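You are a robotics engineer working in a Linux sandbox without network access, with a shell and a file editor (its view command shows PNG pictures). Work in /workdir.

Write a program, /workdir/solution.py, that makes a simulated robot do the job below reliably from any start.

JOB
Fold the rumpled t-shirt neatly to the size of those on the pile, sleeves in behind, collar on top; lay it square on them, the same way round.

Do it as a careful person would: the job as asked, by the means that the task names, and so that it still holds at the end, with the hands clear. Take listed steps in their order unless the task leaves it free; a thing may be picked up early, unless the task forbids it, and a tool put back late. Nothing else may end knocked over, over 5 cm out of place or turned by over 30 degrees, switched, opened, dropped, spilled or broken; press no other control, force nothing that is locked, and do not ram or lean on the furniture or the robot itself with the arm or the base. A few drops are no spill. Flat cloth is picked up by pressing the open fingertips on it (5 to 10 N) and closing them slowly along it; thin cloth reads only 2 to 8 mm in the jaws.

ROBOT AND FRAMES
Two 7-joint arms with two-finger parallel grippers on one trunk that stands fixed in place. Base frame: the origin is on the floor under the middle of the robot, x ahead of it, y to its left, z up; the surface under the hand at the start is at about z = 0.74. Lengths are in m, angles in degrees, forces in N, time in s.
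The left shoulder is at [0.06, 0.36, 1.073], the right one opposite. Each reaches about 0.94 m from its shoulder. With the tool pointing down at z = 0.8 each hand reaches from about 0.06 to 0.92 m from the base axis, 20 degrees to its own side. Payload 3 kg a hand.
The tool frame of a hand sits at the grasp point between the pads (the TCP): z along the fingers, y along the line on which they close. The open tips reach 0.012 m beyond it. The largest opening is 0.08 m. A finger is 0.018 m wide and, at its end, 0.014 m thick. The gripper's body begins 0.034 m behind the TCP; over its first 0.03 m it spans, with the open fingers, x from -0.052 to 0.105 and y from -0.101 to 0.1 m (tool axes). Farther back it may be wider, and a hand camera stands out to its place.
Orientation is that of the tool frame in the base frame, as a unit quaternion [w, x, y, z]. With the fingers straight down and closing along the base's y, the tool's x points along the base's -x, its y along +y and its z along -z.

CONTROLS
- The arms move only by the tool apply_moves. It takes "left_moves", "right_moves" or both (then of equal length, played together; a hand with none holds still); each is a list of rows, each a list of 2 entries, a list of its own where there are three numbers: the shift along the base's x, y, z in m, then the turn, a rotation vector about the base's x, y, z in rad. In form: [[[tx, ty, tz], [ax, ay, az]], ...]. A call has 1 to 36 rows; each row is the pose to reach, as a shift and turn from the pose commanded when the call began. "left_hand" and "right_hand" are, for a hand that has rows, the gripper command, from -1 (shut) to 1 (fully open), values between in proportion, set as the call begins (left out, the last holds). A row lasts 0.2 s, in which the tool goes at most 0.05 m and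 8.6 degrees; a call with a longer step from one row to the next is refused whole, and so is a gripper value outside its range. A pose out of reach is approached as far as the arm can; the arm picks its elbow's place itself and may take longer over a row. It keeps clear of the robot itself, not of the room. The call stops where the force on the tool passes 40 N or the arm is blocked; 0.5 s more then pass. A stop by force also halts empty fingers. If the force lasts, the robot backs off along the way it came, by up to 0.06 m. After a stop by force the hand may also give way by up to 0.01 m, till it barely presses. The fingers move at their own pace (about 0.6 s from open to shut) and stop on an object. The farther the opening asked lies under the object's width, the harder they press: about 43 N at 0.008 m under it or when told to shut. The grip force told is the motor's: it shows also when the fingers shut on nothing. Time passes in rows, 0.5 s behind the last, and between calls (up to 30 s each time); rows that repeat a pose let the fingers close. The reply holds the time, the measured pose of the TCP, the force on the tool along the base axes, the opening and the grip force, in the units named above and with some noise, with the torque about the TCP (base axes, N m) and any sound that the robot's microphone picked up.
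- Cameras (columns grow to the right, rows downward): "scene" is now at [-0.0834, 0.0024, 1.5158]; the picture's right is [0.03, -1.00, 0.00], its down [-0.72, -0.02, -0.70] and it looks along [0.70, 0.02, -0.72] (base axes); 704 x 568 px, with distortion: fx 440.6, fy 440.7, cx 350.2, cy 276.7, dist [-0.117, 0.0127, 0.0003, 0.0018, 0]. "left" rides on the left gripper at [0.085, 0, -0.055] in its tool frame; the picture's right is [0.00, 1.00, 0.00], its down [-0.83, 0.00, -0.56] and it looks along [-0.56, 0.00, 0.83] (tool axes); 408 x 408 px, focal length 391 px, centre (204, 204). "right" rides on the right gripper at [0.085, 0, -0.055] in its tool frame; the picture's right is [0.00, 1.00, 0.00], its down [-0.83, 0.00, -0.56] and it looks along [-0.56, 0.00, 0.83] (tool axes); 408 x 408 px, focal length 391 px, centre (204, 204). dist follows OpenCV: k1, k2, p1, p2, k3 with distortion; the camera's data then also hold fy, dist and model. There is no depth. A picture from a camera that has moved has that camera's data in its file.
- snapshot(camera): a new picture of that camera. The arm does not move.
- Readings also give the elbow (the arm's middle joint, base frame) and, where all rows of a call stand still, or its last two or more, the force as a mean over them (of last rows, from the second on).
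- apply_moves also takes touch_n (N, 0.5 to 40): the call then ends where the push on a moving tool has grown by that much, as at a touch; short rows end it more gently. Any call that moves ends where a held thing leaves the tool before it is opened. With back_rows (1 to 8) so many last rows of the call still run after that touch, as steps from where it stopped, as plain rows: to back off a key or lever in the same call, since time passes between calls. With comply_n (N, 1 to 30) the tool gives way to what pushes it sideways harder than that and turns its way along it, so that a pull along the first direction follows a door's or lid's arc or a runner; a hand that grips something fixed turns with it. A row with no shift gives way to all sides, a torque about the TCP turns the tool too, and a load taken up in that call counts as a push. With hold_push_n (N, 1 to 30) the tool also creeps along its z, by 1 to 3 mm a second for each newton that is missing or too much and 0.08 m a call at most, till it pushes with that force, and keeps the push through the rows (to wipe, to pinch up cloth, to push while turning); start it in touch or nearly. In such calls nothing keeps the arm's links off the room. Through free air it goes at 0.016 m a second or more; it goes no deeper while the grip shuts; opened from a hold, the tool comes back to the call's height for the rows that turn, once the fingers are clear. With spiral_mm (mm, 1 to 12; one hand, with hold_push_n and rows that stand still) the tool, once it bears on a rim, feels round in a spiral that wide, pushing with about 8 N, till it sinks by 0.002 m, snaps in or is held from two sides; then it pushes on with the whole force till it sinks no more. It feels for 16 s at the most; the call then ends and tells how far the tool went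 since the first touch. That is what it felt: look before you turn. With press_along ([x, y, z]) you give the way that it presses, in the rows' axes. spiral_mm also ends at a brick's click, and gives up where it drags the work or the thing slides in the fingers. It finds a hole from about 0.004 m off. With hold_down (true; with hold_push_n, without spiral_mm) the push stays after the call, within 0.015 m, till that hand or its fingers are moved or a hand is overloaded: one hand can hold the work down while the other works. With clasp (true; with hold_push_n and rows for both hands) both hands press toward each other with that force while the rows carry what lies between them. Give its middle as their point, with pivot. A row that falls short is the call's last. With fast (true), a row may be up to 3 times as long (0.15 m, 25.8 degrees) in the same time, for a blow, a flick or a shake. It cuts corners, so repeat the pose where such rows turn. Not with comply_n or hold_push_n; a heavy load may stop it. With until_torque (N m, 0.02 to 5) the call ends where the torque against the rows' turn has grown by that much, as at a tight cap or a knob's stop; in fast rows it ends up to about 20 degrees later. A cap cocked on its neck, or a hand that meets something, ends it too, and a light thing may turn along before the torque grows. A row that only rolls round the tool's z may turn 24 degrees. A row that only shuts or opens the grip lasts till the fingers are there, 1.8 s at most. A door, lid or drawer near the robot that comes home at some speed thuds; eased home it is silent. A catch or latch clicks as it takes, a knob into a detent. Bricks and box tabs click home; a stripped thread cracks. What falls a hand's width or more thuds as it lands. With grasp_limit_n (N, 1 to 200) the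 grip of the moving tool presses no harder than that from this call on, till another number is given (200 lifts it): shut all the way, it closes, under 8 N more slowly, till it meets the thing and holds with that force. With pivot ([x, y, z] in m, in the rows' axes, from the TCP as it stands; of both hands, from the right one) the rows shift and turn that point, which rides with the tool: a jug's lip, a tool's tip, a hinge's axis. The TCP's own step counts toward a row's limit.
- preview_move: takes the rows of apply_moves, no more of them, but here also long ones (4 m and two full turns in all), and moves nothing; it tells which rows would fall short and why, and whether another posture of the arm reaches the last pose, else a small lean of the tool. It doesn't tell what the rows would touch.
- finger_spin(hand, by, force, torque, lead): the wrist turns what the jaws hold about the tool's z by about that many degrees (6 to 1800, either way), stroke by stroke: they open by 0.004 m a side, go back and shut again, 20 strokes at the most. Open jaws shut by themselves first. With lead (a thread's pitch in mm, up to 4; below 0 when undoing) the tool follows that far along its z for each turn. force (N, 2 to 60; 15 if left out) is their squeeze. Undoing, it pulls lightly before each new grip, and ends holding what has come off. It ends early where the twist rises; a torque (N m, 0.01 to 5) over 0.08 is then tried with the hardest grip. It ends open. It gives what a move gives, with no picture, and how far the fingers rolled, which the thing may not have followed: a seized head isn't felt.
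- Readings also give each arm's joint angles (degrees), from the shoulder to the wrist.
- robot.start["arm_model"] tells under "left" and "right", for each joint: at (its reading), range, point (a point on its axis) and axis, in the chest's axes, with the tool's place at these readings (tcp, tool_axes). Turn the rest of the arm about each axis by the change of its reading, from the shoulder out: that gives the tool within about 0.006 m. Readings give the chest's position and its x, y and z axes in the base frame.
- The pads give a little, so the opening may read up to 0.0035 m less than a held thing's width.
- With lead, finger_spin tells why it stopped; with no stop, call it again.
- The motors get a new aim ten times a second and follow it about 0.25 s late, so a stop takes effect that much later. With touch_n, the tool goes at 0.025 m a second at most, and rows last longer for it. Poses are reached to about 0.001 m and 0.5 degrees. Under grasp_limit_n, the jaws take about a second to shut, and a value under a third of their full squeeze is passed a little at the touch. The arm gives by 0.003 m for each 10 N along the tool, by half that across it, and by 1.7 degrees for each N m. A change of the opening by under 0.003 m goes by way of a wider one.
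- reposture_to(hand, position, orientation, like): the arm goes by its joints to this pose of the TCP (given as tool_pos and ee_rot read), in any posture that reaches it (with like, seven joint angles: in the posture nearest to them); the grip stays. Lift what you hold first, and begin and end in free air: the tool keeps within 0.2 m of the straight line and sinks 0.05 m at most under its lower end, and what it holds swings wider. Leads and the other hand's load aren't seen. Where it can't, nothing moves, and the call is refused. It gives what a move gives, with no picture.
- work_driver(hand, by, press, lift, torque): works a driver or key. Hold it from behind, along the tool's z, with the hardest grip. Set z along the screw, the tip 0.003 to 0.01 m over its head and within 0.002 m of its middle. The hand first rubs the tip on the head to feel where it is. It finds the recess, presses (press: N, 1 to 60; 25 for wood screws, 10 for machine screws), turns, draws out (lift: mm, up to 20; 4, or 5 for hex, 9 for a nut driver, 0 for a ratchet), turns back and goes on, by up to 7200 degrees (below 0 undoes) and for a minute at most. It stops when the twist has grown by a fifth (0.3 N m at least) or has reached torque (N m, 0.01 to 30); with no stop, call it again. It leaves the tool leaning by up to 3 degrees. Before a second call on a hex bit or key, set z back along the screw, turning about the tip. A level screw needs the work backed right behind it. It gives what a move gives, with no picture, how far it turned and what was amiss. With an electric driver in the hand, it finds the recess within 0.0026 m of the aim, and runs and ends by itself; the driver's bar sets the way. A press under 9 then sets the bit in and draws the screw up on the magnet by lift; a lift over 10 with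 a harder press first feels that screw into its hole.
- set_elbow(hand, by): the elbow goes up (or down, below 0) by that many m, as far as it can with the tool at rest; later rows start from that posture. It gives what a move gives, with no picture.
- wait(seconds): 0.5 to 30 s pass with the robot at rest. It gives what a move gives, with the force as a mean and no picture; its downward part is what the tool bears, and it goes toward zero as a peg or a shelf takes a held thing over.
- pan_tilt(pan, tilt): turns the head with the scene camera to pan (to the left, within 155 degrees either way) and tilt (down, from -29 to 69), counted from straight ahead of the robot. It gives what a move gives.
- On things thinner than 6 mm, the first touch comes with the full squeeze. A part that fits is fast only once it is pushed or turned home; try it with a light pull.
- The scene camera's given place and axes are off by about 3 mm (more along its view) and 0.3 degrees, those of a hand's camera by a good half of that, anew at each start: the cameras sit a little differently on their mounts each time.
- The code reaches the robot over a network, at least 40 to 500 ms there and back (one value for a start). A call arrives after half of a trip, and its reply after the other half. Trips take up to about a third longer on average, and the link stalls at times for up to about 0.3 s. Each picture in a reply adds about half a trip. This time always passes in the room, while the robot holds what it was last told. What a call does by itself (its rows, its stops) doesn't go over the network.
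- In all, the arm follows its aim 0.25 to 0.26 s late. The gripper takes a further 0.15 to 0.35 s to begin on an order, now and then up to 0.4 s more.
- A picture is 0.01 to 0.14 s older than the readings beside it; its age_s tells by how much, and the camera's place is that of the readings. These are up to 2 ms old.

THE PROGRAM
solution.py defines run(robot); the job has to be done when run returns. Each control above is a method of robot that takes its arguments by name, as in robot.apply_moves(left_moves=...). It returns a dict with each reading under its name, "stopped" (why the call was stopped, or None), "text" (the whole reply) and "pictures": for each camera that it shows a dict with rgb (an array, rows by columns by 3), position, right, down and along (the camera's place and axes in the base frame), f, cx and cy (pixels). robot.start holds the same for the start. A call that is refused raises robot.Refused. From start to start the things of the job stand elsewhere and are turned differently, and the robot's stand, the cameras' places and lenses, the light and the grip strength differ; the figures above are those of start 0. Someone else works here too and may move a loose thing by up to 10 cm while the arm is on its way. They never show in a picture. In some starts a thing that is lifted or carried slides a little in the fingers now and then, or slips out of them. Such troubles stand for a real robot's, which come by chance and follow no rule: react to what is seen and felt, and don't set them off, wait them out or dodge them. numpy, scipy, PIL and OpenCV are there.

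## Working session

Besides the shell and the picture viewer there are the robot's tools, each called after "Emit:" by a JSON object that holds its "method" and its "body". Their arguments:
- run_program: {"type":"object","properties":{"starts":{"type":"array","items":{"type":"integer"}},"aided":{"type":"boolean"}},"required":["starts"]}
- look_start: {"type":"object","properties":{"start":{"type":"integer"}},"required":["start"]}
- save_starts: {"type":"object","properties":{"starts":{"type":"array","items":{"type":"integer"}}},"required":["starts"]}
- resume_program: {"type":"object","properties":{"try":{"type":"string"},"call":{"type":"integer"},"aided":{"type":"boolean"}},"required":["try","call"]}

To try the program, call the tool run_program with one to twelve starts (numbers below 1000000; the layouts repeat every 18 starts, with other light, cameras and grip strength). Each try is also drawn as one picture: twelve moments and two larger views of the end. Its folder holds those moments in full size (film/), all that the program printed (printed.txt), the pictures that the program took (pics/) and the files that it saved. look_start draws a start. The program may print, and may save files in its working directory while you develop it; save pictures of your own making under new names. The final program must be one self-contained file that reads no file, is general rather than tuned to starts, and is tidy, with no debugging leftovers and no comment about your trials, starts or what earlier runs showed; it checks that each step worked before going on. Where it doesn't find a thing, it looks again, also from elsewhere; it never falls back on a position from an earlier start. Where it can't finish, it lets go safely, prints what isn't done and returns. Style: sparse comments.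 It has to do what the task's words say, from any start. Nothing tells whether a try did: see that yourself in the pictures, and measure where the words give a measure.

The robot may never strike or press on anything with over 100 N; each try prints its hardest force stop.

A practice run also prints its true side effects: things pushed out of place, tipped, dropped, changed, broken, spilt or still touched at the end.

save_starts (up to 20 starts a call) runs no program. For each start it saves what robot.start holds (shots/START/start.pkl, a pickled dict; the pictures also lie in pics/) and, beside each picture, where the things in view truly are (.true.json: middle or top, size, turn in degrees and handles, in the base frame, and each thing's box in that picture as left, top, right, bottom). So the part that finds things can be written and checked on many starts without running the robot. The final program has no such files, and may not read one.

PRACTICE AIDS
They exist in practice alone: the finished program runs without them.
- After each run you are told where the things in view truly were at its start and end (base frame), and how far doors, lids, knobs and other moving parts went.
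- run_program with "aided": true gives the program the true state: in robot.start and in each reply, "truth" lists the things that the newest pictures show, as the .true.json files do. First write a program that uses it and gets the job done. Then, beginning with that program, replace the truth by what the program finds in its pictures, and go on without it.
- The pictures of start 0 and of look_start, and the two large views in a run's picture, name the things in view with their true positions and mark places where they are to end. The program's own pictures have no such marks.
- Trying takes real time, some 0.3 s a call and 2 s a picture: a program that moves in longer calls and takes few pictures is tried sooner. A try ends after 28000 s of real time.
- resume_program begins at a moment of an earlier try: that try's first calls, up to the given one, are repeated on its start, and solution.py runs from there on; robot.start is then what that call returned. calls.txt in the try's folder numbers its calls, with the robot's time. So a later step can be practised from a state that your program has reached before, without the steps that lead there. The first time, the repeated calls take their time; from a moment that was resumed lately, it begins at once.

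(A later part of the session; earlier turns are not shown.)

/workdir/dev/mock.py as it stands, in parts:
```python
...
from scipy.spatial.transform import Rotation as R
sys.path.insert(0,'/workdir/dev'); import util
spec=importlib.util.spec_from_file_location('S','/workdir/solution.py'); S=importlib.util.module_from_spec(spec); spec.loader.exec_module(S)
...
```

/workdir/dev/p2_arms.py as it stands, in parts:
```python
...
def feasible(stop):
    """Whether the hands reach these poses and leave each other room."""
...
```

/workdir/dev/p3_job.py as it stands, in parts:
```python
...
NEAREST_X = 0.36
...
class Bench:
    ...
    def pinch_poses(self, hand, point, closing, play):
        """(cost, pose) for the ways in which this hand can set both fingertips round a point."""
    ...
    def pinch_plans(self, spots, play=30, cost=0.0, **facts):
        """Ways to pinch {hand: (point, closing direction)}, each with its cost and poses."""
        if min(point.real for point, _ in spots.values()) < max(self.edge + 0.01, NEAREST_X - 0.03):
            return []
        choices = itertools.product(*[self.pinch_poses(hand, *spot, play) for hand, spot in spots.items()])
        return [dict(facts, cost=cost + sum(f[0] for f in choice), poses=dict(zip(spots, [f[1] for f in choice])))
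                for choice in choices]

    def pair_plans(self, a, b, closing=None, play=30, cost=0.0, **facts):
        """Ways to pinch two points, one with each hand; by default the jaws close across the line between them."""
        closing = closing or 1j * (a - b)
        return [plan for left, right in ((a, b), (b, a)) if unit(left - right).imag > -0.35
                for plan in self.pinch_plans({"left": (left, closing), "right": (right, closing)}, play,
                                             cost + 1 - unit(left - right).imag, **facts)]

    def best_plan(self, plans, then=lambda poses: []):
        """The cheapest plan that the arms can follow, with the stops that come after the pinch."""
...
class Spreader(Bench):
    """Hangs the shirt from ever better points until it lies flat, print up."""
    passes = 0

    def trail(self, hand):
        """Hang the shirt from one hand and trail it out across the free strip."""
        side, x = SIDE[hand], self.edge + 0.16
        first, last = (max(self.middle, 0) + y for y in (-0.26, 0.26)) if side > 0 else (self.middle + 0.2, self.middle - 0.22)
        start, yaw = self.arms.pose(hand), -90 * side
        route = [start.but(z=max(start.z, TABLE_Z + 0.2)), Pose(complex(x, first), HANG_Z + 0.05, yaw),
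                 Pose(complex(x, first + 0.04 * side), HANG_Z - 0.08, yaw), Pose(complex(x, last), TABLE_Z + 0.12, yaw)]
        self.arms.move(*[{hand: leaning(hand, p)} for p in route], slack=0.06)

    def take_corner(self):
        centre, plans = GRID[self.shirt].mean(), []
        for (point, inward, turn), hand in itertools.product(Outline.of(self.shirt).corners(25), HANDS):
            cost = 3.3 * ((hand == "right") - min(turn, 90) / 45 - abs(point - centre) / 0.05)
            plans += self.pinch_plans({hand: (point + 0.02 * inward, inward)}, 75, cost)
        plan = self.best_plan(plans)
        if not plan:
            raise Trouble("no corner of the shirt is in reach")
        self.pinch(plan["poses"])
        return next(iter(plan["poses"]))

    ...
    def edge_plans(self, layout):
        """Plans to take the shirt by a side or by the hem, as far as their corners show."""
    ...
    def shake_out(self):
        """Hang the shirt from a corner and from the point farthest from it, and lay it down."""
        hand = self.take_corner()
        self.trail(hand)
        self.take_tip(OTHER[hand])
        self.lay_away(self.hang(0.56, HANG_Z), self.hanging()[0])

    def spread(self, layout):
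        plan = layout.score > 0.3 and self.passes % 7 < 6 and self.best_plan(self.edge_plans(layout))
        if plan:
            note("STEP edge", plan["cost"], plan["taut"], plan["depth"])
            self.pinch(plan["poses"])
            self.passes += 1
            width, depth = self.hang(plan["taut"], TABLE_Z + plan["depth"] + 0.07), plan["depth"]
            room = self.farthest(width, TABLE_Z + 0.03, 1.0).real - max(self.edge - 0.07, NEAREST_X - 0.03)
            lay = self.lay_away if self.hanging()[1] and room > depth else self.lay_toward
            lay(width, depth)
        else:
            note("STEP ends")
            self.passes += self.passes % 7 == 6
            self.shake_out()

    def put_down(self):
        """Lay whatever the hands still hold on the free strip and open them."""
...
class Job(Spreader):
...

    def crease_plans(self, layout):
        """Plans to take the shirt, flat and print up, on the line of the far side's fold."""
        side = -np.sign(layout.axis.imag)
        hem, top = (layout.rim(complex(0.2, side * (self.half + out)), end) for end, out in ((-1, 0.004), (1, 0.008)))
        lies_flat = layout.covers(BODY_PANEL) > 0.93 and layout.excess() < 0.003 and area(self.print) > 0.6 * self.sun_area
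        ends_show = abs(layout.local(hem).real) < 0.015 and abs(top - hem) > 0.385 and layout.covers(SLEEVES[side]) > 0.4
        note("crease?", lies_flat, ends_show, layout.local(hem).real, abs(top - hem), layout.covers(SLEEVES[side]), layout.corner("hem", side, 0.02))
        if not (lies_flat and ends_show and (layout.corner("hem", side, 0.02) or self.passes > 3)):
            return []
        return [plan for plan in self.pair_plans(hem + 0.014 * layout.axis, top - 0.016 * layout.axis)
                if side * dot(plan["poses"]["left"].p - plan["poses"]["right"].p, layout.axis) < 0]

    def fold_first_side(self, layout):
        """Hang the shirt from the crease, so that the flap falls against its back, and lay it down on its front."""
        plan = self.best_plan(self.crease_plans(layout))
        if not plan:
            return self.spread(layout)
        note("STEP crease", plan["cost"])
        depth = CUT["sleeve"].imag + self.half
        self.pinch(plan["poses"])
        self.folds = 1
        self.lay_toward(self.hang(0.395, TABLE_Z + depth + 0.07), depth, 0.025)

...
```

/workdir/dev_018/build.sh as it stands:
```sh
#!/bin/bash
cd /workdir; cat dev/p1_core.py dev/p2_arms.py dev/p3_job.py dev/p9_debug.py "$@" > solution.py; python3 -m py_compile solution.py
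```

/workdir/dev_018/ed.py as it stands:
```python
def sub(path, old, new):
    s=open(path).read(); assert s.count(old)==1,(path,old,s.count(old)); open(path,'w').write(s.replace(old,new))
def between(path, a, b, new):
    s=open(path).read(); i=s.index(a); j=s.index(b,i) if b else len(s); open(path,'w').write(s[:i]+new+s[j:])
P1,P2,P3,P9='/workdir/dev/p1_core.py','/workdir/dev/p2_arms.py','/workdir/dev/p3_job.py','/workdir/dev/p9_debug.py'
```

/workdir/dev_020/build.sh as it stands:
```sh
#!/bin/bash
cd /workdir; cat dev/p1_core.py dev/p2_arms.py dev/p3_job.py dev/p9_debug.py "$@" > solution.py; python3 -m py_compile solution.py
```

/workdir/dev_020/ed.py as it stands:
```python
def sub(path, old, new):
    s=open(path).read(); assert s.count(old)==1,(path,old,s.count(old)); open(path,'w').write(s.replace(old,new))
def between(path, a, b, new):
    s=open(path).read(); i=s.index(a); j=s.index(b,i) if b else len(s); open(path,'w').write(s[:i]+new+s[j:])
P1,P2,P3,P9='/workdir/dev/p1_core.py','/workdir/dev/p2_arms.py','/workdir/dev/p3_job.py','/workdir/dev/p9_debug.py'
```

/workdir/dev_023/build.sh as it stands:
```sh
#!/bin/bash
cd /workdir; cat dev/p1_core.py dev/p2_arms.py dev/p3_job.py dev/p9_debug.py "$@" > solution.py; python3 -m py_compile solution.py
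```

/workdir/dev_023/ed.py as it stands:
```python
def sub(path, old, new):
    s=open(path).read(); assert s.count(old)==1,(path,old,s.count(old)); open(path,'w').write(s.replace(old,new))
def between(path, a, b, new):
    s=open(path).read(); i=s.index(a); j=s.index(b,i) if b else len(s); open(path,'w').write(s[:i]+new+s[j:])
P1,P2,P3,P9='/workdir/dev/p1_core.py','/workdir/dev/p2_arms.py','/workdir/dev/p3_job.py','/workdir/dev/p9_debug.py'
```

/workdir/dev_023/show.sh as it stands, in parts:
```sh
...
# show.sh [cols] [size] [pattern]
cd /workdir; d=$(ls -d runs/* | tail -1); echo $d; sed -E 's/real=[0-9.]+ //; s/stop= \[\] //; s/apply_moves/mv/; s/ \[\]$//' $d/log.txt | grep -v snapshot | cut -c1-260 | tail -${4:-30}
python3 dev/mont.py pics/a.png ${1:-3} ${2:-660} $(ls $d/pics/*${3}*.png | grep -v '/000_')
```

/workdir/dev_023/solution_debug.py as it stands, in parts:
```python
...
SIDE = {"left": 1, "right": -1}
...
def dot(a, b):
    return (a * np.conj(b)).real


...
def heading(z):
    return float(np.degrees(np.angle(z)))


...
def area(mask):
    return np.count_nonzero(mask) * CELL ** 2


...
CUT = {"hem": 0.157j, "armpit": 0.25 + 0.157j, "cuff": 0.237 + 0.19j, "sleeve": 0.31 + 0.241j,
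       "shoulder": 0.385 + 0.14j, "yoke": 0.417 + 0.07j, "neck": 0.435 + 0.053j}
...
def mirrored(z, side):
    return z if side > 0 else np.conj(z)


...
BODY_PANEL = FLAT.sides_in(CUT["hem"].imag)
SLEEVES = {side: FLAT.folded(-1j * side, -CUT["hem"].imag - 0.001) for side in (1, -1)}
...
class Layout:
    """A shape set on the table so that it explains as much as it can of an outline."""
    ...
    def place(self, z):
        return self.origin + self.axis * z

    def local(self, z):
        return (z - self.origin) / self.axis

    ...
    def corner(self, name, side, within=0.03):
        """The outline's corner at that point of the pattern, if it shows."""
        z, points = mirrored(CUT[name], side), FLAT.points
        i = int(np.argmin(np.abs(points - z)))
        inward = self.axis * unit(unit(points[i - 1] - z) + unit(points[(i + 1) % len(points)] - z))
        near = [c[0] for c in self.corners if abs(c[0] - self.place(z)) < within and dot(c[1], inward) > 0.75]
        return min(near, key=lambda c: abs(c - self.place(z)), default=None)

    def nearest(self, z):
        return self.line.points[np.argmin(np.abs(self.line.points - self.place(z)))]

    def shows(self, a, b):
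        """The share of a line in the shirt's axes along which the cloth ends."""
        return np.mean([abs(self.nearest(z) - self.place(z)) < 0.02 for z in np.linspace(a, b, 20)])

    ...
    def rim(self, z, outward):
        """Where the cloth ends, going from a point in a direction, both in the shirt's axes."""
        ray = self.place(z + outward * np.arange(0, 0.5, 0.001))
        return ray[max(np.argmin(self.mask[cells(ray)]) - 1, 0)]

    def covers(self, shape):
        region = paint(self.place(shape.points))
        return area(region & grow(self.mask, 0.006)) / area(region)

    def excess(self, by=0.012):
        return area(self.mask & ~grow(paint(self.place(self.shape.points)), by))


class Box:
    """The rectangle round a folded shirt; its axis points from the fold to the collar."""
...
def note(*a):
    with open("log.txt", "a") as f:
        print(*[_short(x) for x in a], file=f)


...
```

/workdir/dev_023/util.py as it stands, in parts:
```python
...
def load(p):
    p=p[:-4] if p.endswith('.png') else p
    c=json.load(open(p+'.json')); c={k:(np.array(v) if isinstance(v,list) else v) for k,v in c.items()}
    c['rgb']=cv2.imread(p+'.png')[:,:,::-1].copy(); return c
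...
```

```bash
cd /workdir; cat > dev/why.py <<'EOF'
import sys,glob,os,numpy as np
sys.path.insert(0,'/workdir'); import solution as S
S.note=lambda *a:None
def job(f,passes=1):
    d=np.load(f); j=S.Job.__new__(S.Job)
    l=[x for x in open(os.path.dirname(f)+'/log.txt') if x.startswith('pile ')][0].split()
    j.pile=S.Box.__new__(S.Box); c=complex(l[2]); j.pile.axis=1+0j; j.pile.width,j.pile.length=0.175,0.216; j.pile.fold=c-0.108; j.pile_z=0.776
    j.edge=float(d['edge']); j.middle=float(d['middle']); j.shirt=d['shirt']; j.print=d['print']; j.sun_area=0.0057; j.passes=passes
    class A:
        can=staticmethod(lambda *a:True)
    j.arms=A
    return j
if __name__=='__main__':
  for f in sys.argv[1:]:
    j=job(f); L=S.Layout(j.shirt); print(os.path.basename(f), 'score %.2f cover %.2f head %.0f'%(L.score,L.covers(S.BODY_PANEL),S.heading(L.axis)))
    plain=S.Job.pair_plans
    def pp(self,a,b,*k,**kw):
        r=plain(self,a,b,*k,**kw); ok=[p for p in r if S.feasible(p['poses'])]
        print('   pair',np.round(a,3),np.round(b,3),'depth',kw.get('depth'),len(r),len(ok), round(min([p['cost'] for p in ok],default=99),1)); return r
    S.Job.pair_plans=pp
    j.crease_plans(L); j.edge_plans(L)
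    for s in (1,-1):
        hem=S.mirrored(S.CUT['hem'],s); tip=S.mirrored(S.CUT['sleeve'],s)
        print('   side',s,'hem',np.round(L.place(hem),3),'err %.3f'%abs((L.corner('hem',s) or L.nearest(hem))-L.place(hem)),'tip err %.3f'%abs((L.corner('sleeve',s) or L.nearest(tip))-L.place(tip)),'shows %.2f'%L.shows(hem,S.mirrored(S.CUT['armpit'],s)))
    S.Job.pair_plans=plain
EOF
python3 dev/why.py runs/026_start143/d{07,11,16,21,26,31,35,38,45,59,64,67}_survey.npz; grep -vE '^\[|^posture|^drift|^draw' runs/020_start89/log.txt | cut -c1-120 | head -50
```

```text
d07_survey.npz score 0.99 cover 0.98 head -1
   pair (0.367+0.444j) (0.729+0.443j) depth None 0 0 99
   pair (0.373+0.504j) (0.649+0.529j) depth 0.45 0 0 99
   pair (0.373+0.501j) (0.712+0.485j) depth 0.4 0 0 99
   pair (0.363+0.208j) (0.664+0.142j) depth 0.45 1080 776 2.7
   pair (0.363+0.211j) (0.719+0.209j) depth 0.4 576 551 -0.8
   side 1 hem (0.352+0.509j) err 0.006 tip err 0.047 shows 1.00
   side -1 hem (0.348+0.195j) err 0.014 tip err 0.024 shows 1.00
d11_survey.npz score 0.75 cover 0.77 head 79
   pair (0.367+0.19j) (0.345+0.442j) depth 0.45 0 0 99
   side 1 hem (0.337+0.116j) err 0.065 tip err 0.020 shows 0.80
   side -1 hem (0.645+0.055j) err 0.124 tip err 0.016 shows 0.35
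d16_survey.npz score 0.83 cover 0.87 head 72
   pair (0.345+0.194j) (0.372+0.496j) depth 0.45 0 0 99
   side 1 hem (0.325+0.168j) err 0.019 tip err 0.024 shows 1.00
   side -1 hem (0.624+0.072j) err 0.096 tip err 0.006 shows 0.65
d21_survey.npz score 0.94 cover 0.92 head 73
   pair (0.35+0.187j) (0.361+0.493j) depth 0.45 0 0 99
   pair (0.354+0.185j) (0.46+0.519j) depth 0.4 0 0 99
   side 1 hem (0.334+0.176j) err 0.014 tip err 0.005 shows 1.00
   side -1 hem (0.634+0.083j) err 0.070 tip err 0.011 shows 0.35
d26_survey.npz score 1.10 cover 0.97 head 77
   pair (0.356+0.185j) (0.358+0.487j) depth 0.45 0 0 99
   pair (0.36+0.184j) (0.449+0.518j) depth 0.4 576 542 -1.7
   pair (0.658+0.151j) (0.801+0.379j) depth 0.45 216 42 6.1
   pair (0.653+0.152j) (0.721+0.467j) depth 0.4 168 168 1.0
   side 1 hem (0.35+0.172j) err 0.005 tip err 0.008 shows 1.00
   side -1 hem (0.656+0.101j) err 0.035 tip err 0.010 shows 0.90
d31_survey.npz score 0.87 cover 0.92 head 73
   pair (0.351+0.184j) (0.358+0.487j) depth 0.45 0 0 99
   pair (0.355+0.182j) (0.453+0.513j) depth 0.4 0 0 99
   pair (0.599+0.142j) (0.787+0.346j) depth 0.45 504 368 5.5
   pair (0.594+0.144j) (0.72+0.445j) depth 0.4 456 419 2.2
   side 1 hem (0.33+0.172j) err 0.019 tip err 0.007 shows 1.00
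   side -1 hem (0.63+0.081j) err 0.062 tip err 0.012 shows 0.65
d35_survey.npz score 0.64 cover 0.88 head 76
   pair (0.346+0.216j) (0.36+0.489j) depth 0.45 0 0 99
   side 1 hem (0.339+0.18j) err 0.021 tip err 0.017 shows 1.00
   side -1 hem (0.644+0.104j) err 0.073 tip err 0.046 shows 0.60
d38_survey.npz score 0.70 cover 0.61 head -139
   pair (0.683+0.593j) (0.436+0.488j) depth 0.45 0 0 99
   side 1 hem (0.925+0.404j) err 0.231 tip err 0.034 shows 0.00
   side -1 hem (0.721+0.643j) err 0.047 tip err 0.009 shows 0.85
d45_survey.npz score 0.44 cover 0.55 head 146
   side 1 hem (0.744+0.06j) err 0.073 tip err 0.005 shows 0.35
   side -1 hem (0.921+0.319j) err 0.247 tip err 0.028 shows 0.00
d59_survey.npz score 0.68 cover 0.61 head -152
   side 1 hem (0.923+0.306j) err 0.224 tip err 0.013 shows 0.05
   side -1 hem (0.777+0.584j) err 0.073 tip err 0.006 shows 0.75
d64_survey.npz score 0.99 cover 0.97 head -76
   pair (0.651+0.554j) (0.772+0.32j) depth 0.45 0 0 99
   pair (0.647+0.553j) (0.728+0.244j) depth 0.4 0 0 99
   pair (0.364+0.492j) (0.363+0.193j) depth 0.45 576 481 2.5
   pair (0.369+0.494j) (0.465+0.158j) depth 0.4 576 532 -0.1
   side 1 hem (0.658+0.59j) err 0.024 tip err 0.033 shows 0.95
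   side -1 hem (0.354+0.511j) err 0.008 tip err 0.003 shows 1.00
d67_survey.npz score 0.79 cover 0.67 head -145
   pair (0.726+0.556j) (0.46+0.459j) depth 0.45 0 0 99
   side 1 hem (0.932+0.322j) err 0.207 tip err 0.010 shows 0.05
   side -1 hem (0.754+0.581j) err 0.022 tip err 0.006 shows 0.95
pile 0.775 (0.564-0.03j) 1.342 0.176 0.218 (0.523-0.031j) 0.006 (0.004+0.002j) 0.346 0.341 326.248 1.982
layout 0.215 0.204 0.195 0.0 0.0
crease? False False 0.2 0.004 0.0 None
STEP ends
hang 0.56 0.429 False
hanging 0.274 0.0
lay_away (0.674+0.341j) 0.274
layout 0.647 0.536 0.594 0.0 0.001
crease? False False -0.001 0.201 0.0 (0.506+0.597j)
STEP edge 4.572 0.288 0.435
hang 0.288 0.287 True
hanging 0.456 0.0
lay_toward (0.37+0.341j) (0.765+0.341j) 0.435
layout 1.057 0.909 0.99 0.0 0.005
crease? True True 0.002 0.397 0.537 (0.349+0.498j)
STEP edge -1.138 0.37 0.4
hang 0.37 0.333 False
hanging 0.426 0.006
lay_toward (0.37+0.341j) (0.79+0.341j) 0.4
layout 0.902 0.882 0.969 0.0 0.0
crease? False True 0.005 0.389 0.999 None
STEP edge -1.11 0.37 0.4
hang 0.37 0.368 True
hanging 0.41 0.0
lay_toward (0.37+0.341j) (0.8+0.341j) 0.4
layout 0.975 0.882 0.974 0.0 0.006
crease? True True 0.002 0.411 0.987 None
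STEP edge 6.419 0.306 0.45
hang 0.306 0.308 True
hanging 0.482 0.003
lay_toward (0.37+0.341j) (0.77+0.341j) 0.45
layout 0.756 0.767 0.795 0.0 0.0
crease? False False 0.094 0.313 0.931 None
STEP ends
hang 0.56 0.476 False
hanging 0.26 0.0
lay_away (0.66+0.341j) 0.26
```

```bash
cd /workdir; grep -B4 -A2 "passed its limit" runs/026_start146/log.txt runs/026_start143/log.txt runs/023_start*/log.txt | cut -c1-290 | sed 's/runs.0//; s/log.txt//; s/e=\[[^]]*\]//g'
```

```text
26_start146/-drift right (-0.004+0j) 0.024 0.05
26_start146/-[49] apply t=85.4 real=4   l:[0.459, 0.048, 0.768] w=41.9 F=[-0.7, 0.4, -0.1]  r:[0.705, -0.102, 0.768] w=42.5 F=[-0.6, 0.6, 0.4] 
26_start146/-[50] apply t=87.3 real=9   l:[0.458, 0.048, 0.755] w=41.9 F=[-0.7, 0.0, 2.9]  r:[0.705, -0.102, 0.752] w=42.5 F=[0.3, 1.0, 0.7] 
26_start146/-[51] apply t=89.2 real=13   l:[0.458, 0.047, 0.755] w=41.9 F=[-0.5, 1.7, 6.5]  r:[0.705, -0.102, 0.752] w=42.6 F=[-2.8, -0.2, 6.2] 
26_start146/:[52] apply t=90.8 real=15 stopped in row 1 (right hand): the force on the tool passed its limit   l:[0.459, 0.048, 0.755] w=2.3 F=[-0.5, -0.7, 1.8]  r:[0.707, -0.102, 0.753] w=3.1 F=[0.1, -0.9, 0.2] 
26_start146/-[53] apply t=92.6 real=19   l:[0.46, 0.047, 0.755] w=2.3 F=[-1.6, 0.7, 6.0]  r:[0.707, -0.102, 0.753] w=3.1 F=[-3.4, -1.1, 5.5] 
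26_start146/-[54] apply t=97.1 real=37   l:[0.479, 0.229, 1.26] w=2.3 F=[0.5, 0.2, 0.2]  r:[0.478, -0.044, 1.258] w=3.1 F=[0.3, 0.2, -1.4] 
--
26_start143/-drift right (-0.004+0.002j) 0.011 0.044
26_start143/-[879] apply t=1908.7 real=5   l:[0.663, 0.597, 0.767] w=42.3 F=[-0.2, -1.1, 0.6]  r:[0.488, 0.348, 0.768] w=42.4 F=[0.2, 0.0, 0.0] 
26_start143/-[880] apply t=1910.8 real=8   l:[0.664, 0.597, 0.752] w=42.4 F=[-1.4, 0.4, 0.8]  r:[0.492, 0.353, 0.757] w=42.4 F=[-0.6, -1.0, 5.1] 
26_start143/-[881] apply t=1912.8 real=7   l:[0.664, 0.597, 0.752] w=42.3 F=[-1.7, -0.5, 6.7]  r:[0.492, 0.354, 0.757] w=42.4 F=[-0.9, -1.6, 6.6] 
26_start143/:[882] apply t=1914.1 real=6 stopped in row 1 (left hand): the force on the tool passed its limit a  l:[0.664, 0.598, 0.752] w=4.3 F=[1.0, -1.3, 2.2]  r:[0.492, 0.353, 0.757] w=2.3 F=[0.5, -0.6, 1.8] 
26_start143/-[883] apply t=1916.8 real=13   l:[0.663, 0.599, 0.752] w=4.3 F=[-3.1, -0.8, 5.8]  r:[0.493, 0.355, 0.757] w=2.3 F=[0.5, -0.4, 4.3] 
26_start143/-[884] apply t=1924.2 real=38   l:[0.428, 0.483, 1.258] w=4.0 F=[1.1, -2.0, -1.2]  r:[0.429, 0.2, 1.259] w=2.3 F=[0.5, 3.2, -1.9] 
--
23_start104/-drift right 0j 0.011 0.011
23_start104/-[50] apply t=84.3 real=14   l:[0.452, 0.353, 0.864] w=3.6 F=[0.8, -0.3, -0.2]  r:[0.378, -0.083, 0.766] w=41.9 F=[-0.4, -0.2, 1.1] 
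23_start104/-[51] apply t=86.3 real=16   l:[0.453, 0.353, 0.864] w=3.6 F=[0.4, 0.8, 0.0]  r:[0.378, -0.083, 0.753] w=41.9 F=[-0.4, 0.5, 0.8] 
23_start104/-[52] apply t=88.2 real=14   l:[0.452, 0.353, 0.864] w=3.6 F=[0.4, -0.5, 0.2]  r:[0.378, -0.084, 0.752] w=41.9 F=[-1.1, -2.1, 5.3] 
23_start104/:[53] apply t=89.4 real=11 stopped in row 1 (right hand): the force on the tool passed its limit   l:[0.453, 0.353, 0.864] w=3.6 F=[0.0, -0.2, 0.1]  r:[0.378, -0.083, 0.753] w=9.7 F=[0.4, 0.6, 1.0] 
23_start104/-[54] apply t=91.2 real=19   l:[0.452, 0.353, 0.864] w=3.6 F=[0.7, 0.1, -0.2]  r:[0.378, -0.083, 0.752] w=3.3 F=[-1.9, 1.3, 5.6] 
23_start104/-[55] apply t=94.3 real=28   l:[0.411, 0.309, 1.273] w=3.6 F=[0.9, -0.3, -1.1]  r:[0.409, -0.12, 1.27] w=3.3 F=[0.4, 0.1, -0.4] 
--
23_start119/-drift right -0.002j 0.014 0.016
23_start119/-[51] apply t=74.0 real=3   l:[0.459, -0.141, 0.767] w=42.3 F=[-0.2, 0.2, 0.4]  r:[0.714, -0.296, 0.767] w=41.9 F=[0.4, 0.9, 0.0] 
23_start119/-[52] apply t=75.8 real=8   l:[0.459, -0.141, 0.755] w=42.5 F=[-0.9, -0.6, 3.9]  r:[0.714, -0.296, 0.752] w=41.5 F=[-0.9, 0.4, 2.0] 
23_start119/-[53] apply t=77.5 real=9   l:[0.459, -0.142, 0.755] w=42.5 F=[-1.1, 1.9, 5.3]  r:[0.714, -0.295, 0.752] w=41.6 F=[-2.7, -0.7, 5.6] 
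23_start119/:[54] apply t=78.6 real=10 stopped in row 1 (right hand): the force on the tool passed its limit   l:[0.46, -0.142, 0.755] w=2.6 F=[-0.2, 0.0, 0.9]  r:[0.715, -0.296, 0.752] w=2.5 F=[-1.5, 0.4, 1.0] 
23_start119/-[55] apply t=80.2 real=11   l:[0.46, -0.142, 0.755] w=2.6 F=[-1.4, 1.2, 6.0]  r:[0.715, -0.296, 0.752] w=2.5 F=[-3.7, 0.2, 6.5] 
23_start119/-[56] apply t=87.9 real=57   l:[0.474, 0.033, 1.259] w=2.6 F=[-0.1, -0.4, -1.7]  r:[0.476, -0.251, 1.258] w=2.5 F=[-0.4, 1.8, -0.7] 
```

```bash
cd /workdir; cp -r dev dev_026; cat > /tmp/e.py <<'EOF'
import sys; sys.path.insert(0,'/workdir/dev')
from ed import *
sub(P3,'''        if min(point.real for point, _ in spots.values()) < max(self.edge + 0.01, NEAREST_X - 0.03):
            return []
        choices = itertools.product(*[self.pinch_poses(hand, *spot, play) for hand, spot in spots.items()])
''','''        lack = {hand: max(max(self.edge + 0.01, NEAREST_X - 0.03) - point.real, 0) for hand, (point, _) in spots.items()}
        if max(lack.values()) > 0.016:
            return []
        cost += 150 * sum(lack.values())
        choices = itertools.product(*[self.pinch_poses(hand, point + lack[hand], closing, play)
                                      for hand, (point, closing) in spots.items()])
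''')
sub(P3,'''    passes = 0

''','''    passes, run_of_passes, run_of_shakes = 0, 0, 0

''')
sub(P3,'''            cost = 3.3 * ((hand == "right") - min(turn, 90) / 45 - abs(point - centre) / 0.05)
''','''            cost = 3.3 * ((hand == "right") - min(turn, 90) / 45 - abs(point - centre) / 0.05)
            # Where a shake led nowhere, the hands change ends.
            cost += 40 * SIDE[hand] * (point - centre).imag * (self.run_of_shakes % 2)
''')
sub(P3,"self.passes % 7 < 6 and","self.run_of_passes < 6 and")
sub(P3,'''            self.passes += 1
''','''            self.passes, self.run_of_passes, self.run_of_shakes = self.passes + 1, self.run_of_passes + 1, 0
''')
sub(P3,'''            self.passes += self.passes % 7 == 6
            self.shake_out()
''','''            self.shake_out()
            self.run_of_passes, self.run_of_shakes = 0, self.run_of_shakes + 1
''')
between(P3,'    def crease_plans(','    def fold_first_side(','''    def crease_plans(self, layout, side):
        """Plans to take the flat shirt on the line of one side's fold, so that this side will hang away from the robot."""
        hem, top = (layout.rim(complex(0.2, side * (self.half + out)), end) for end, out in ((-1, 0.004), (1, 0.008)))
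        ends_show = abs(layout.local(hem).real) < 0.015 and abs(top - hem) > 0.385 and layout.covers(SLEEVES[side]) > 0.4
        note("crease?", side, ends_show, layout.local(hem).real, abs(top - hem), layout.covers(SLEEVES[side]), layout.corner("hem", side, 0.02))
        if not (ends_show and (layout.corner("hem", side, 0.02) or self.passes > 3)):
            return []
        return [plan for plan in self.pair_plans(hem + 0.014 * layout.axis, top - 0.016 * layout.axis)
                if side * dot(plan["poses"]["left"].p - plan["poses"]["right"].p, layout.axis) < 0]

''')
sub(P3,'''        plan = self.best_plan(self.crease_plans(layout))
''','''        lies_flat = layout.covers(BODY_PANEL) > 0.93 and layout.excess() < 0.003 and area(self.print) > 0.6 * self.sun_area
        plan = lies_flat and self.best_plan(self.crease_plans(layout, 1) + self.crease_plans(layout, -1))
''')
sub(P3,'''        self.folds = 1
        self.lay_toward''','''        self.folds, self.run_of_passes, self.run_of_shakes = 1, 0, 0
        self.lay_toward''')
EOF
python3 /tmp/e.py && dev/build.sh && sed -i 's/j.crease_plans(L); j.edge_plans(L)/j.crease_plans(L,1); j.crease_plans(L,-1); j.edge_plans(L)/' dev/why.py && python3 dev/why.py runs/026_start143/d{07,09,11,16,21,31,35}_survey.npz | grep -v side
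```

```text
d07_survey.npz score 0.99 cover 0.98 head -1
   pair (0.367+0.444j) (0.729+0.443j) depth None 0 0 99
   pair (0.364+0.259j) (0.731+0.25j) depth None 576 576 1.1
   pair (0.373+0.504j) (0.649+0.529j) depth 0.45 0 0 99
   pair (0.373+0.501j) (0.712+0.485j) depth 0.4 0 0 99
   pair (0.363+0.208j) (0.664+0.142j) depth 0.45 1080 776 2.7
   pair (0.363+0.211j) (0.719+0.209j) depth 0.4 576 551 -0.8
d09_survey.npz score 0.81 cover 0.93 head 99
   pair (0.656+0.181j) (0.706+0.49j) depth 0.45 72 72 4.5
   pair (0.652+0.18j) (0.61+0.528j) depth 0.4 0 0 99
d11_survey.npz score 0.75 cover 0.77 head 79
   pair (0.367+0.19j) (0.345+0.442j) depth 0.45 576 320 5.3
d16_survey.npz score 0.83 cover 0.87 head 72
   pair (0.345+0.194j) (0.372+0.496j) depth 0.45 576 480 3.8
d21_survey.npz score 0.94 cover 0.92 head 73
   pair (0.401+0.173j) (0.505+0.523j) depth None 576 560 0.3
   pair (0.35+0.187j) (0.361+0.493j) depth 0.45 576 481 2.1
   pair (0.354+0.185j) (0.46+0.519j) depth 0.4 576 553 -0.9
d31_survey.npz score 0.87 cover 0.92 head 73
   pair (0.398+0.176j) (0.498+0.519j) depth None 576 560 0.3
   pair (0.351+0.184j) (0.358+0.487j) depth 0.45 576 484 2.2
   pair (0.355+0.182j) (0.453+0.513j) depth 0.4 576 547 -0.7
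   pair (0.599+0.142j) (0.787+0.346j) depth 0.45 504 368 5.5
   pair (0.594+0.144j) (0.72+0.445j) depth 0.4 456 419 2.2
d35_survey.npz score 0.64 cover 0.88 head 76
   pair (0.346+0.216j) (0.36+0.489j) depth 0.45 576 402 3.4
```

Emit:
{"method": "run_program", "body": {"starts": [161,179,197,215,233,150,151,152,153,154,155]}}

```text
start 161: the program ran to its end; ended at 1509 s after 652 calls; force stops 0; side effects: none; picture: runs/027_start161/film.png
truly, at the start (base frame, m): teal t-shirt middle [0.583, 0.263, 0.762]; folded teal t-shirt middle [0.565, -0.03, 0.771], turned -89.0 degrees; folded teal t-shirt middle [0.575, -0.026, 0.75], turned -91.0 degrees; power resistor block middle [0.515, -0.241, 0.762], turned -90.0 degrees; capacitor block middle [0.58, -0.241, 0.766], turned -90.0 degrees; diode block middle [0.645, -0.241, 0.76], turned 90.0 degrees; diode block middle [0.515, -0.293, 0.76], turned -90.0 degrees; toggle block middle [0.58, -0.293, 0.765], turned 90.0 degrees
truly, at the end (base frame, m): teal t-shirt middle [0.547, -0.028, 0.797]; folded teal t-shirt middle [0.565, -0.03, 0.771], turned -89.0 degrees; folded teal t-shirt middle [0.575, -0.026, 0.75], turned -91.0 degrees; switch block middle [0.675, 0.705, 0.749], turned -90.0 degrees; saddle clip middle [0.735, 0.705, 0.749], turned -90.0 degrees
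The shirt lies folded on the pile.

start 179: the program ran to its end; ended at 332 s after 168 calls; force stops 0; side effects: none; picture: runs/027_start179/film.png
truly, at the start (base frame, m): teal t-shirt middle [0.583, 0.263, 0.762]; folded teal t-shirt middle [0.565, -0.029, 0.771], turned -89.0 degrees; folded teal t-shirt middle [0.575, -0.025, 0.75], turned -91.0 degrees; capacitor block middle [0.58, -0.241, 0.766], turned -90.0 degrees; power resistor block middle [0.515, -0.241, 0.762], turned -90.0 degrees; diode block middle [0.645, -0.241, 0.76], turned 90.0 degrees; yellow lamp block middle [0.71, -0.241, 0.763], turned -90.0 degrees; toggle block middle [0.58, -0.293, 0.765], turned 90.0 degrees; diode block middle [0.515, -0.293, 0.76], turned -90.0 degrees; dimmer block middle [0.645, -0.293, 0.764], turned -90.0 degrees; power resistor block middle [0.775, -0.241, 0.762], turned -90.0 degrees; buzzer block middle [0.71, -0.293, 0.762], turned -90.0 degrees; switch block middle [0.675, 0.705, 0.749], turned -90.0 degrees; bulb block middle [0.775, -0.293, 0.766], turned 90.0 degrees
truly, at the end (base frame, m): teal t-shirt middle [0.548, -0.03, 0.794]; folded teal t-shirt middle [0.565, -0.029, 0.771], turned -89.0 degrees; folded teal t-shirt middle [0.575, -0.025, 0.75], turned -91.0 degrees; switch block middle [0.675, 0.705, 0.749], turned -90.0 degrees; saddle clip middle [0.735, 0.705, 0.749], turned -90.0 degrees
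The shirt lies folded on the pile.

start 197: the program ran to its end; ended at 1503 s after 727 calls; force stops 0; side effects: none; picture: runs/027_start197/film.png
truly, at the start (base frame, m): teal t-shirt middle [0.583, 0.263, 0.762]; folded teal t-shirt middle [0.565, -0.029, 0.771], turned -89.0 degrees; folded teal t-shirt middle [0.575, -0.025, 0.75], turned -91.0 degrees; power resistor block middle [0.515, -0.241, 0.762], turned -90.0 degrees; capacitor block middle [0.58, -0.241, 0.766], turned -90.0 degrees; diode block middle [0.645, -0.241, 0.76], turned 90.0 degrees; diode block middle [0.515, -0.293, 0.76], turned -90.0 degrees; toggle block middle [0.58, -0.293, 0.765], turned 90.0 degrees; yellow lamp block middle [0.71, -0.241, 0.763], turned -90.0 degrees; dimmer block middle [0.645, -0.293, 0.764], turned -90.0 degrees; buzzer block middle [0.71, -0.293, 0.762], turned -90.0 degrees; power resistor block middle [0.775, -0.241, 0.762], turned -90.0 degrees; bulb block middle [0.775, -0.293, 0.766], turned 90.0 degrees; switch block middle [0.675, 0.705, 0.749], turned -90.0 degrees
truly, at the end (base frame, m): teal t-shirt middle [0.547, -0.024, 0.797]; folded teal t-shirt middle [0.565, -0.029, 0.771], turned -89.0 degrees; folded teal t-shirt middle [0.575, -0.025, 0.75], turned -91.0 degrees; switch block middle [0.675, 0.705, 0.749], turned -90.0 degrees; saddle clip middle [0.735, 0.705, 0.749], turned -90.0 degrees
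The shirt lies folded on the pile.

start 215: the program ran to its end; ended at 1025 s after 568 calls; force stops 1, the hardest at 40 N; side effects: none; picture: runs/027_start215/film.png
truly, at the start (base frame, m): teal t-shirt middle [0.583, 0.263, 0.762]; folded teal t-shirt middle [0.565, -0.029, 0.771], turned -89.0 degrees; folded teal t-shirt middle [0.575, -0.025, 0.75], turned -91.0 degrees; power resistor block middle [0.515, -0.241, 0.762], turned -90.0 degrees; capacitor block middle [0.58, -0.241, 0.766], turned -90.0 degrees; diode block middle [0.645, -0.241, 0.76], turned 90.0 degrees; yellow lamp block middle [0.71, -0.241, 0.763], turned -90.0 degrees; diode block middle [0.515, -0.293, 0.76], turned -90.0 degrees; toggle block middle [0.58, -0.293, 0.765], turned 90.0 degrees; dimmer block middle [0.645, -0.293, 0.764], turned -90.0 degrees; power resistor block middle [0.775, -0.241, 0.762], turned -90.0 degrees
truly, at the end (base frame, m): teal t-shirt middle [0.545, -0.026, 0.795]; folded teal t-shirt middle [0.565, -0.029, 0.771], turned -89.0 degrees; folded teal t-shirt middle [0.575, -0.025, 0.75], turned -91.0 degrees; switch block middle [0.675, 0.705, 0.749], turned -90.0 degrees; saddle clip middle [0.735, 0.705, 0.749], turned -90.0 degrees
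The shirt lies folded on the pile.

start 233: the program ran to its end; ended at 297 s after 169 calls; force stops 0; side effects: none; picture: runs/027_start233/film.png
truly, at the start (base frame, m): teal t-shirt middle [0.583, 0.263, 0.762]; folded teal t-shirt middle [0.565, -0.03, 0.771], turned -89.0 degrees; folded teal t-shirt middle [0.575, -0.026, 0.75], turned -91.0 degrees; power resistor block middle [0.515, -0.241, 0.762], turned -90.0 degrees; capacitor block middle [0.58, -0.241, 0.766], turned -90.0 degrees; diode block middle [0.645, -0.241, 0.76], turned 90.0 degrees; diode block middle [0.515, -0.293, 0.76], turned -90.0 degrees; toggle block middle [0.58, -0.293, 0.765], turned 90.0 degrees; switch block middle [0.675, 0.705, 0.749], turned -90.0 degrees
truly, at the end (base frame, m): teal t-shirt middle [0.554, -0.022, 0.797]; folded teal t-shirt middle [0.565, -0.03, 0.771], turned -89.0 degrees; folded teal t-shirt middle [0.575, -0.026, 0.75], turned -91.0 degrees; switch block middle [0.675, 0.705, 0.749], turned -90.0 degrees; saddle clip middle [0.735, 0.705, 0.749], turned -90.0 degrees
The shirt lies folded on the pile.

start 150: the program ran to its end; ended at 286 s after 169 calls; force stops 0; side effects: none; picture: runs/027_start150/film.png
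truly, at the start (base frame, m): teal t-shirt middle [0.531, -0.027, 0.762]; folded teal t-shirt middle [0.465, -0.33, 0.771], turned -89.0 degrees; saddle clip middle [0.635, 0.405, 0.749], turned -90.0 degrees; switch block middle [0.575, 0.405, 0.749], turned -90.0 degrees; folded teal t-shirt middle [0.475, -0.325, 0.75], turned -91.0 degrees; buggy motor middle [0.705, 0.432, 0.747], turned -180.0 degrees; pusher propeller middle [0.785, 0.39, 0.746], turned -90.0 degrees; yellow lamp block middle [0.61, -0.541, 0.763], turned -90.0 degrees; diode block middle [0.545, -0.541, 0.76], turned 90.0 degrees; power resistor block middle [0.675, -0.541, 0.762], turned -90.0 degrees; capacitor block middle [0.48, -0.541, 0.766], turned -90.0 degrees; buzzer block middle [0.61, -0.593, 0.762], turned -90.0 degrees; dimmer block middle [0.545, -0.593, 0.764], turned -90.0 degrees; power resistor block middle [0.415, -0.541, 0.762], turned -90.0 degrees; bulb block middle [0.675, -0.593, 0.766], turned 90.0 degrees; toggle block middle [0.48, -0.593, 0.765], turned 90.0 degrees
truly, at the end (base frame, m): teal t-shirt middle [0.444, -0.328, 0.796]; folded teal t-shirt middle [0.465, -0.33, 0.771], turned -89.0 degrees; folded teal t-shirt middle [0.475, -0.325, 0.75], turned -91.0 degrees; switch block middle [0.575, 0.405, 0.749], turned -90.0 degrees; saddle clip middle [0.635, 0.405, 0.749], turned -90.0 degrees
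The shirt lies folded on the pile.

start 151: the program ran to its end; ended at 293 s after 169 calls; force stops 0; side effects: none; picture: runs/027_start151/film.png
truly, at the start (base frame, m): teal t-shirt middle [0.676, -0.011, 0.762]; folded teal t-shirt middle [0.615, -0.279, 0.771], turned -89.0 degrees; folded teal t-shirt middle [0.625, -0.275, 0.75], turned -91.0 degrees; power resistor block middle [0.565, -0.491, 0.762], turned -90.0 degrees; capacitor block middle [0.63, -0.491, 0.766], turned -90.0 degrees; switch block middle [0.725, 0.455, 0.749], turned -90.0 degrees
truly, at the end (base frame, m): teal t-shirt middle [0.598, -0.274, 0.797]; folded teal t-shirt middle [0.615, -0.279, 0.771], turned -89.0 degrees; folded teal t-shirt middle [0.625, -0.275, 0.75], turned -91.0 degrees; switch block middle [0.725, 0.455, 0.749], turned -90.0 degrees; saddle clip middle [0.785, 0.455, 0.749], turned -90.0 degrees
The shirt lies folded on the pile.

start 152: the program ran to its end; ended at 332 s after 192 calls; force stops 0; side effects: none; picture: runs/027_start152/film.png
truly, at the start (base frame, m): teal t-shirt middle [0.59, -0.116, 0.762]; folded teal t-shirt middle [0.515, -0.429, 0.771], turned -89.0 degrees; folded teal t-shirt middle [0.525, -0.425, 0.75], turned -91.0 degrees; switch block middle [0.625, 0.305, 0.749], turned -90.0 degrees; saddle clip middle [0.685, 0.305, 0.749], turned -90.0 degrees; capacitor block middle [0.53, -0.641, 0.766], turned -90.0 degrees; power resistor block middle [0.465, -0.641, 0.762], turned -90.0 degrees; diode block middle [0.595, -0.641, 0.76], turned 90.0 degrees; yellow lamp block middle [0.66, -0.641, 0.763], turned -90.0 degrees; toggle block middle [0.53, -0.693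, 0.765], turned 90.0 degrees; diode block middle [0.465, -0.693, 0.76], turned -90.0 degrees; buggy motor middle [0.755, 0.332, 0.747], turned -180.0 degrees; dimmer block middle [0.595, -0.693, 0.764], turned -90.0 degrees; buzzer block middle [0.66, -0.693, 0.762], turned -90.0 degrees; power resistor block middle [0.725, -0.641, 0.762], turned -90.0 degrees; pusher propeller middle [0.835, 0.29, 0.746], turned -90.0 degrees
truly, at the end (base frame, m): teal t-shirt middle [0.499, -0.427, 0.796]; folded teal t-shirt middle [0.515, -0.429, 0.771], turned -89.0 degrees; folded teal t-shirt middle [0.525, -0.425, 0.75], turned -91.0 degrees; switch block middle [0.625, 0.305, 0.749], turned -90.0 degrees; saddle clip middle [0.685, 0.305, 0.749], turned -90.0 degrees
The shirt lies folded on the pile.

start 153: the program ran to its end; ended at 369 s after 215 calls; force stops 1, the hardest at 40 N; side effects: none; picture: runs/027_start153/film.png
truly, at the start (base frame, m): teal t-shirt middle [0.693, -0.079, 0.762]; folded teal t-shirt middle [0.665, -0.38, 0.771], turned -89.0 degrees; folded teal t-shirt middle [0.675, -0.376, 0.75], turned -91.0 degrees; switch block middle [0.775, 0.355, 0.749], turned -90.0 degrees; power resistor block middle [0.615, -0.591, 0.762], turned -90.0 degrees
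truly, at the end (base frame, m): teal t-shirt middle [0.657, -0.385, 0.797]; folded teal t-shirt middle [0.664, -0.383, 0.771], turned -89.0 degrees; folded teal t-shirt middle [0.677, -0.385, 0.75], turned -89.0 degrees; switch block middle [0.775, 0.355, 0.749], turned -90.0 degrees; saddle clip middle [0.835, 0.355, 0.749], turned -90.0 degrees
The shirt lies folded on the pile.

start 154: the program ran to its end; ended at 259 s after 152 calls; force stops 1, the hardest at 40 N; side effects: none; picture: runs/027_start154/film.png
truly, at the start (base frame, m): teal t-shirt middle [0.459, -0.016, 0.762]; folded teal t-shirt middle [0.465, -0.33, 0.771], turned -89.0 degrees; folded teal t-shirt middle [0.475, -0.325, 0.75], turned -91.0 degrees; saddle clip middle [0.635, 0.405, 0.749], turned -90.0 degrees; switch block middle [0.575, 0.405, 0.749], turned -90.0 degrees; buggy motor middle [0.705, 0.432, 0.747], turned -180.0 degrees; pusher propeller middle [0.785, 0.39, 0.746], turned -90.0 degrees; capacitor block middle [0.48, -0.541, 0.766], turned -90.0 degrees; power resistor block middle [0.415, -0.541, 0.762], turned -90.0 degrees; diode block middle [0.545, -0.541, 0.76], turned 90.0 degrees; roof panel middle [0.785, 0.512, 0.754], turned -90.0 degrees; yellow lamp block middle [0.61, -0.541, 0.763], turned -90.0 degrees; toggle block middle [0.48, -0.593, 0.765], turned 90.0 degrees; diode block middle [0.415, -0.593, 0.76], turned -90.0 degrees; dimmer block middle [0.545, -0.593, 0.764], turned -90.0 degrees; power resistor block middle [0.675, -0.541, 0.762], turned -90.0 degrees
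truly, at the end (base frame, m): teal t-shirt middle [0.451, -0.322, 0.795]; folded teal t-shirt middle [0.465, -0.33, 0.771], turned -89.0 degrees; folded teal t-shirt middle [0.475, -0.325, 0.75], turned -91.0 degrees; switch block middle [0.575, 0.405, 0.749], turned -90.0 degrees; saddle clip middle [0.635, 0.405, 0.749], turned -90.0 degrees
The shirt lies folded on the pile.

start 155: the program ran to its end; ended at 919 s after 684 calls; force stops 0; side effects: none; picture: runs/027_start155/film.png
truly, at the start (base frame, m): teal t-shirt middle [0.64, -0.182, 0.762]; folded teal t-shirt middle [0.615, -0.479, 0.771], turned -89.0 degrees; folded teal t-shirt middle [0.625, -0.475, 0.75], turned -91.0 degrees; power resistor block middle [0.565, -0.691, 0.762], turned -90.0 degrees; capacitor block middle [0.63, -0.691, 0.766], turned -90.0 degrees; switch block middle [0.725, 0.255, 0.749], turned -90.0 degrees; diode block middle [0.565, -0.743, 0.76], turned -90.0 degrees; diode block middle [0.695, -0.691, 0.76], turned 90.0 degrees; toggle block middle [0.63, -0.743, 0.765], turned 90.0 degrees; saddle clip middle [0.785, 0.255, 0.749], turned -90.0 degrees; dimmer block middle [0.695, -0.743, 0.764], turned -90.0 degrees
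truly, at the end (base frame, m): teal t-shirt middle [0.624, -0.093, 0.749]; folded teal t-shirt middle [0.613, -0.477, 0.771], turned -89.0 degrees; folded teal t-shirt middle [0.623, -0.481, 0.75], turned -90.0 degrees; switch block middle [0.725, 0.255, 0.749], turned -90.0 degrees; saddle clip middle [0.785, 0.255, 0.749], turned -90.0 degrees
Not done: the shirt does not lie folded on the pile (no corner of the shirt is in reach).
```

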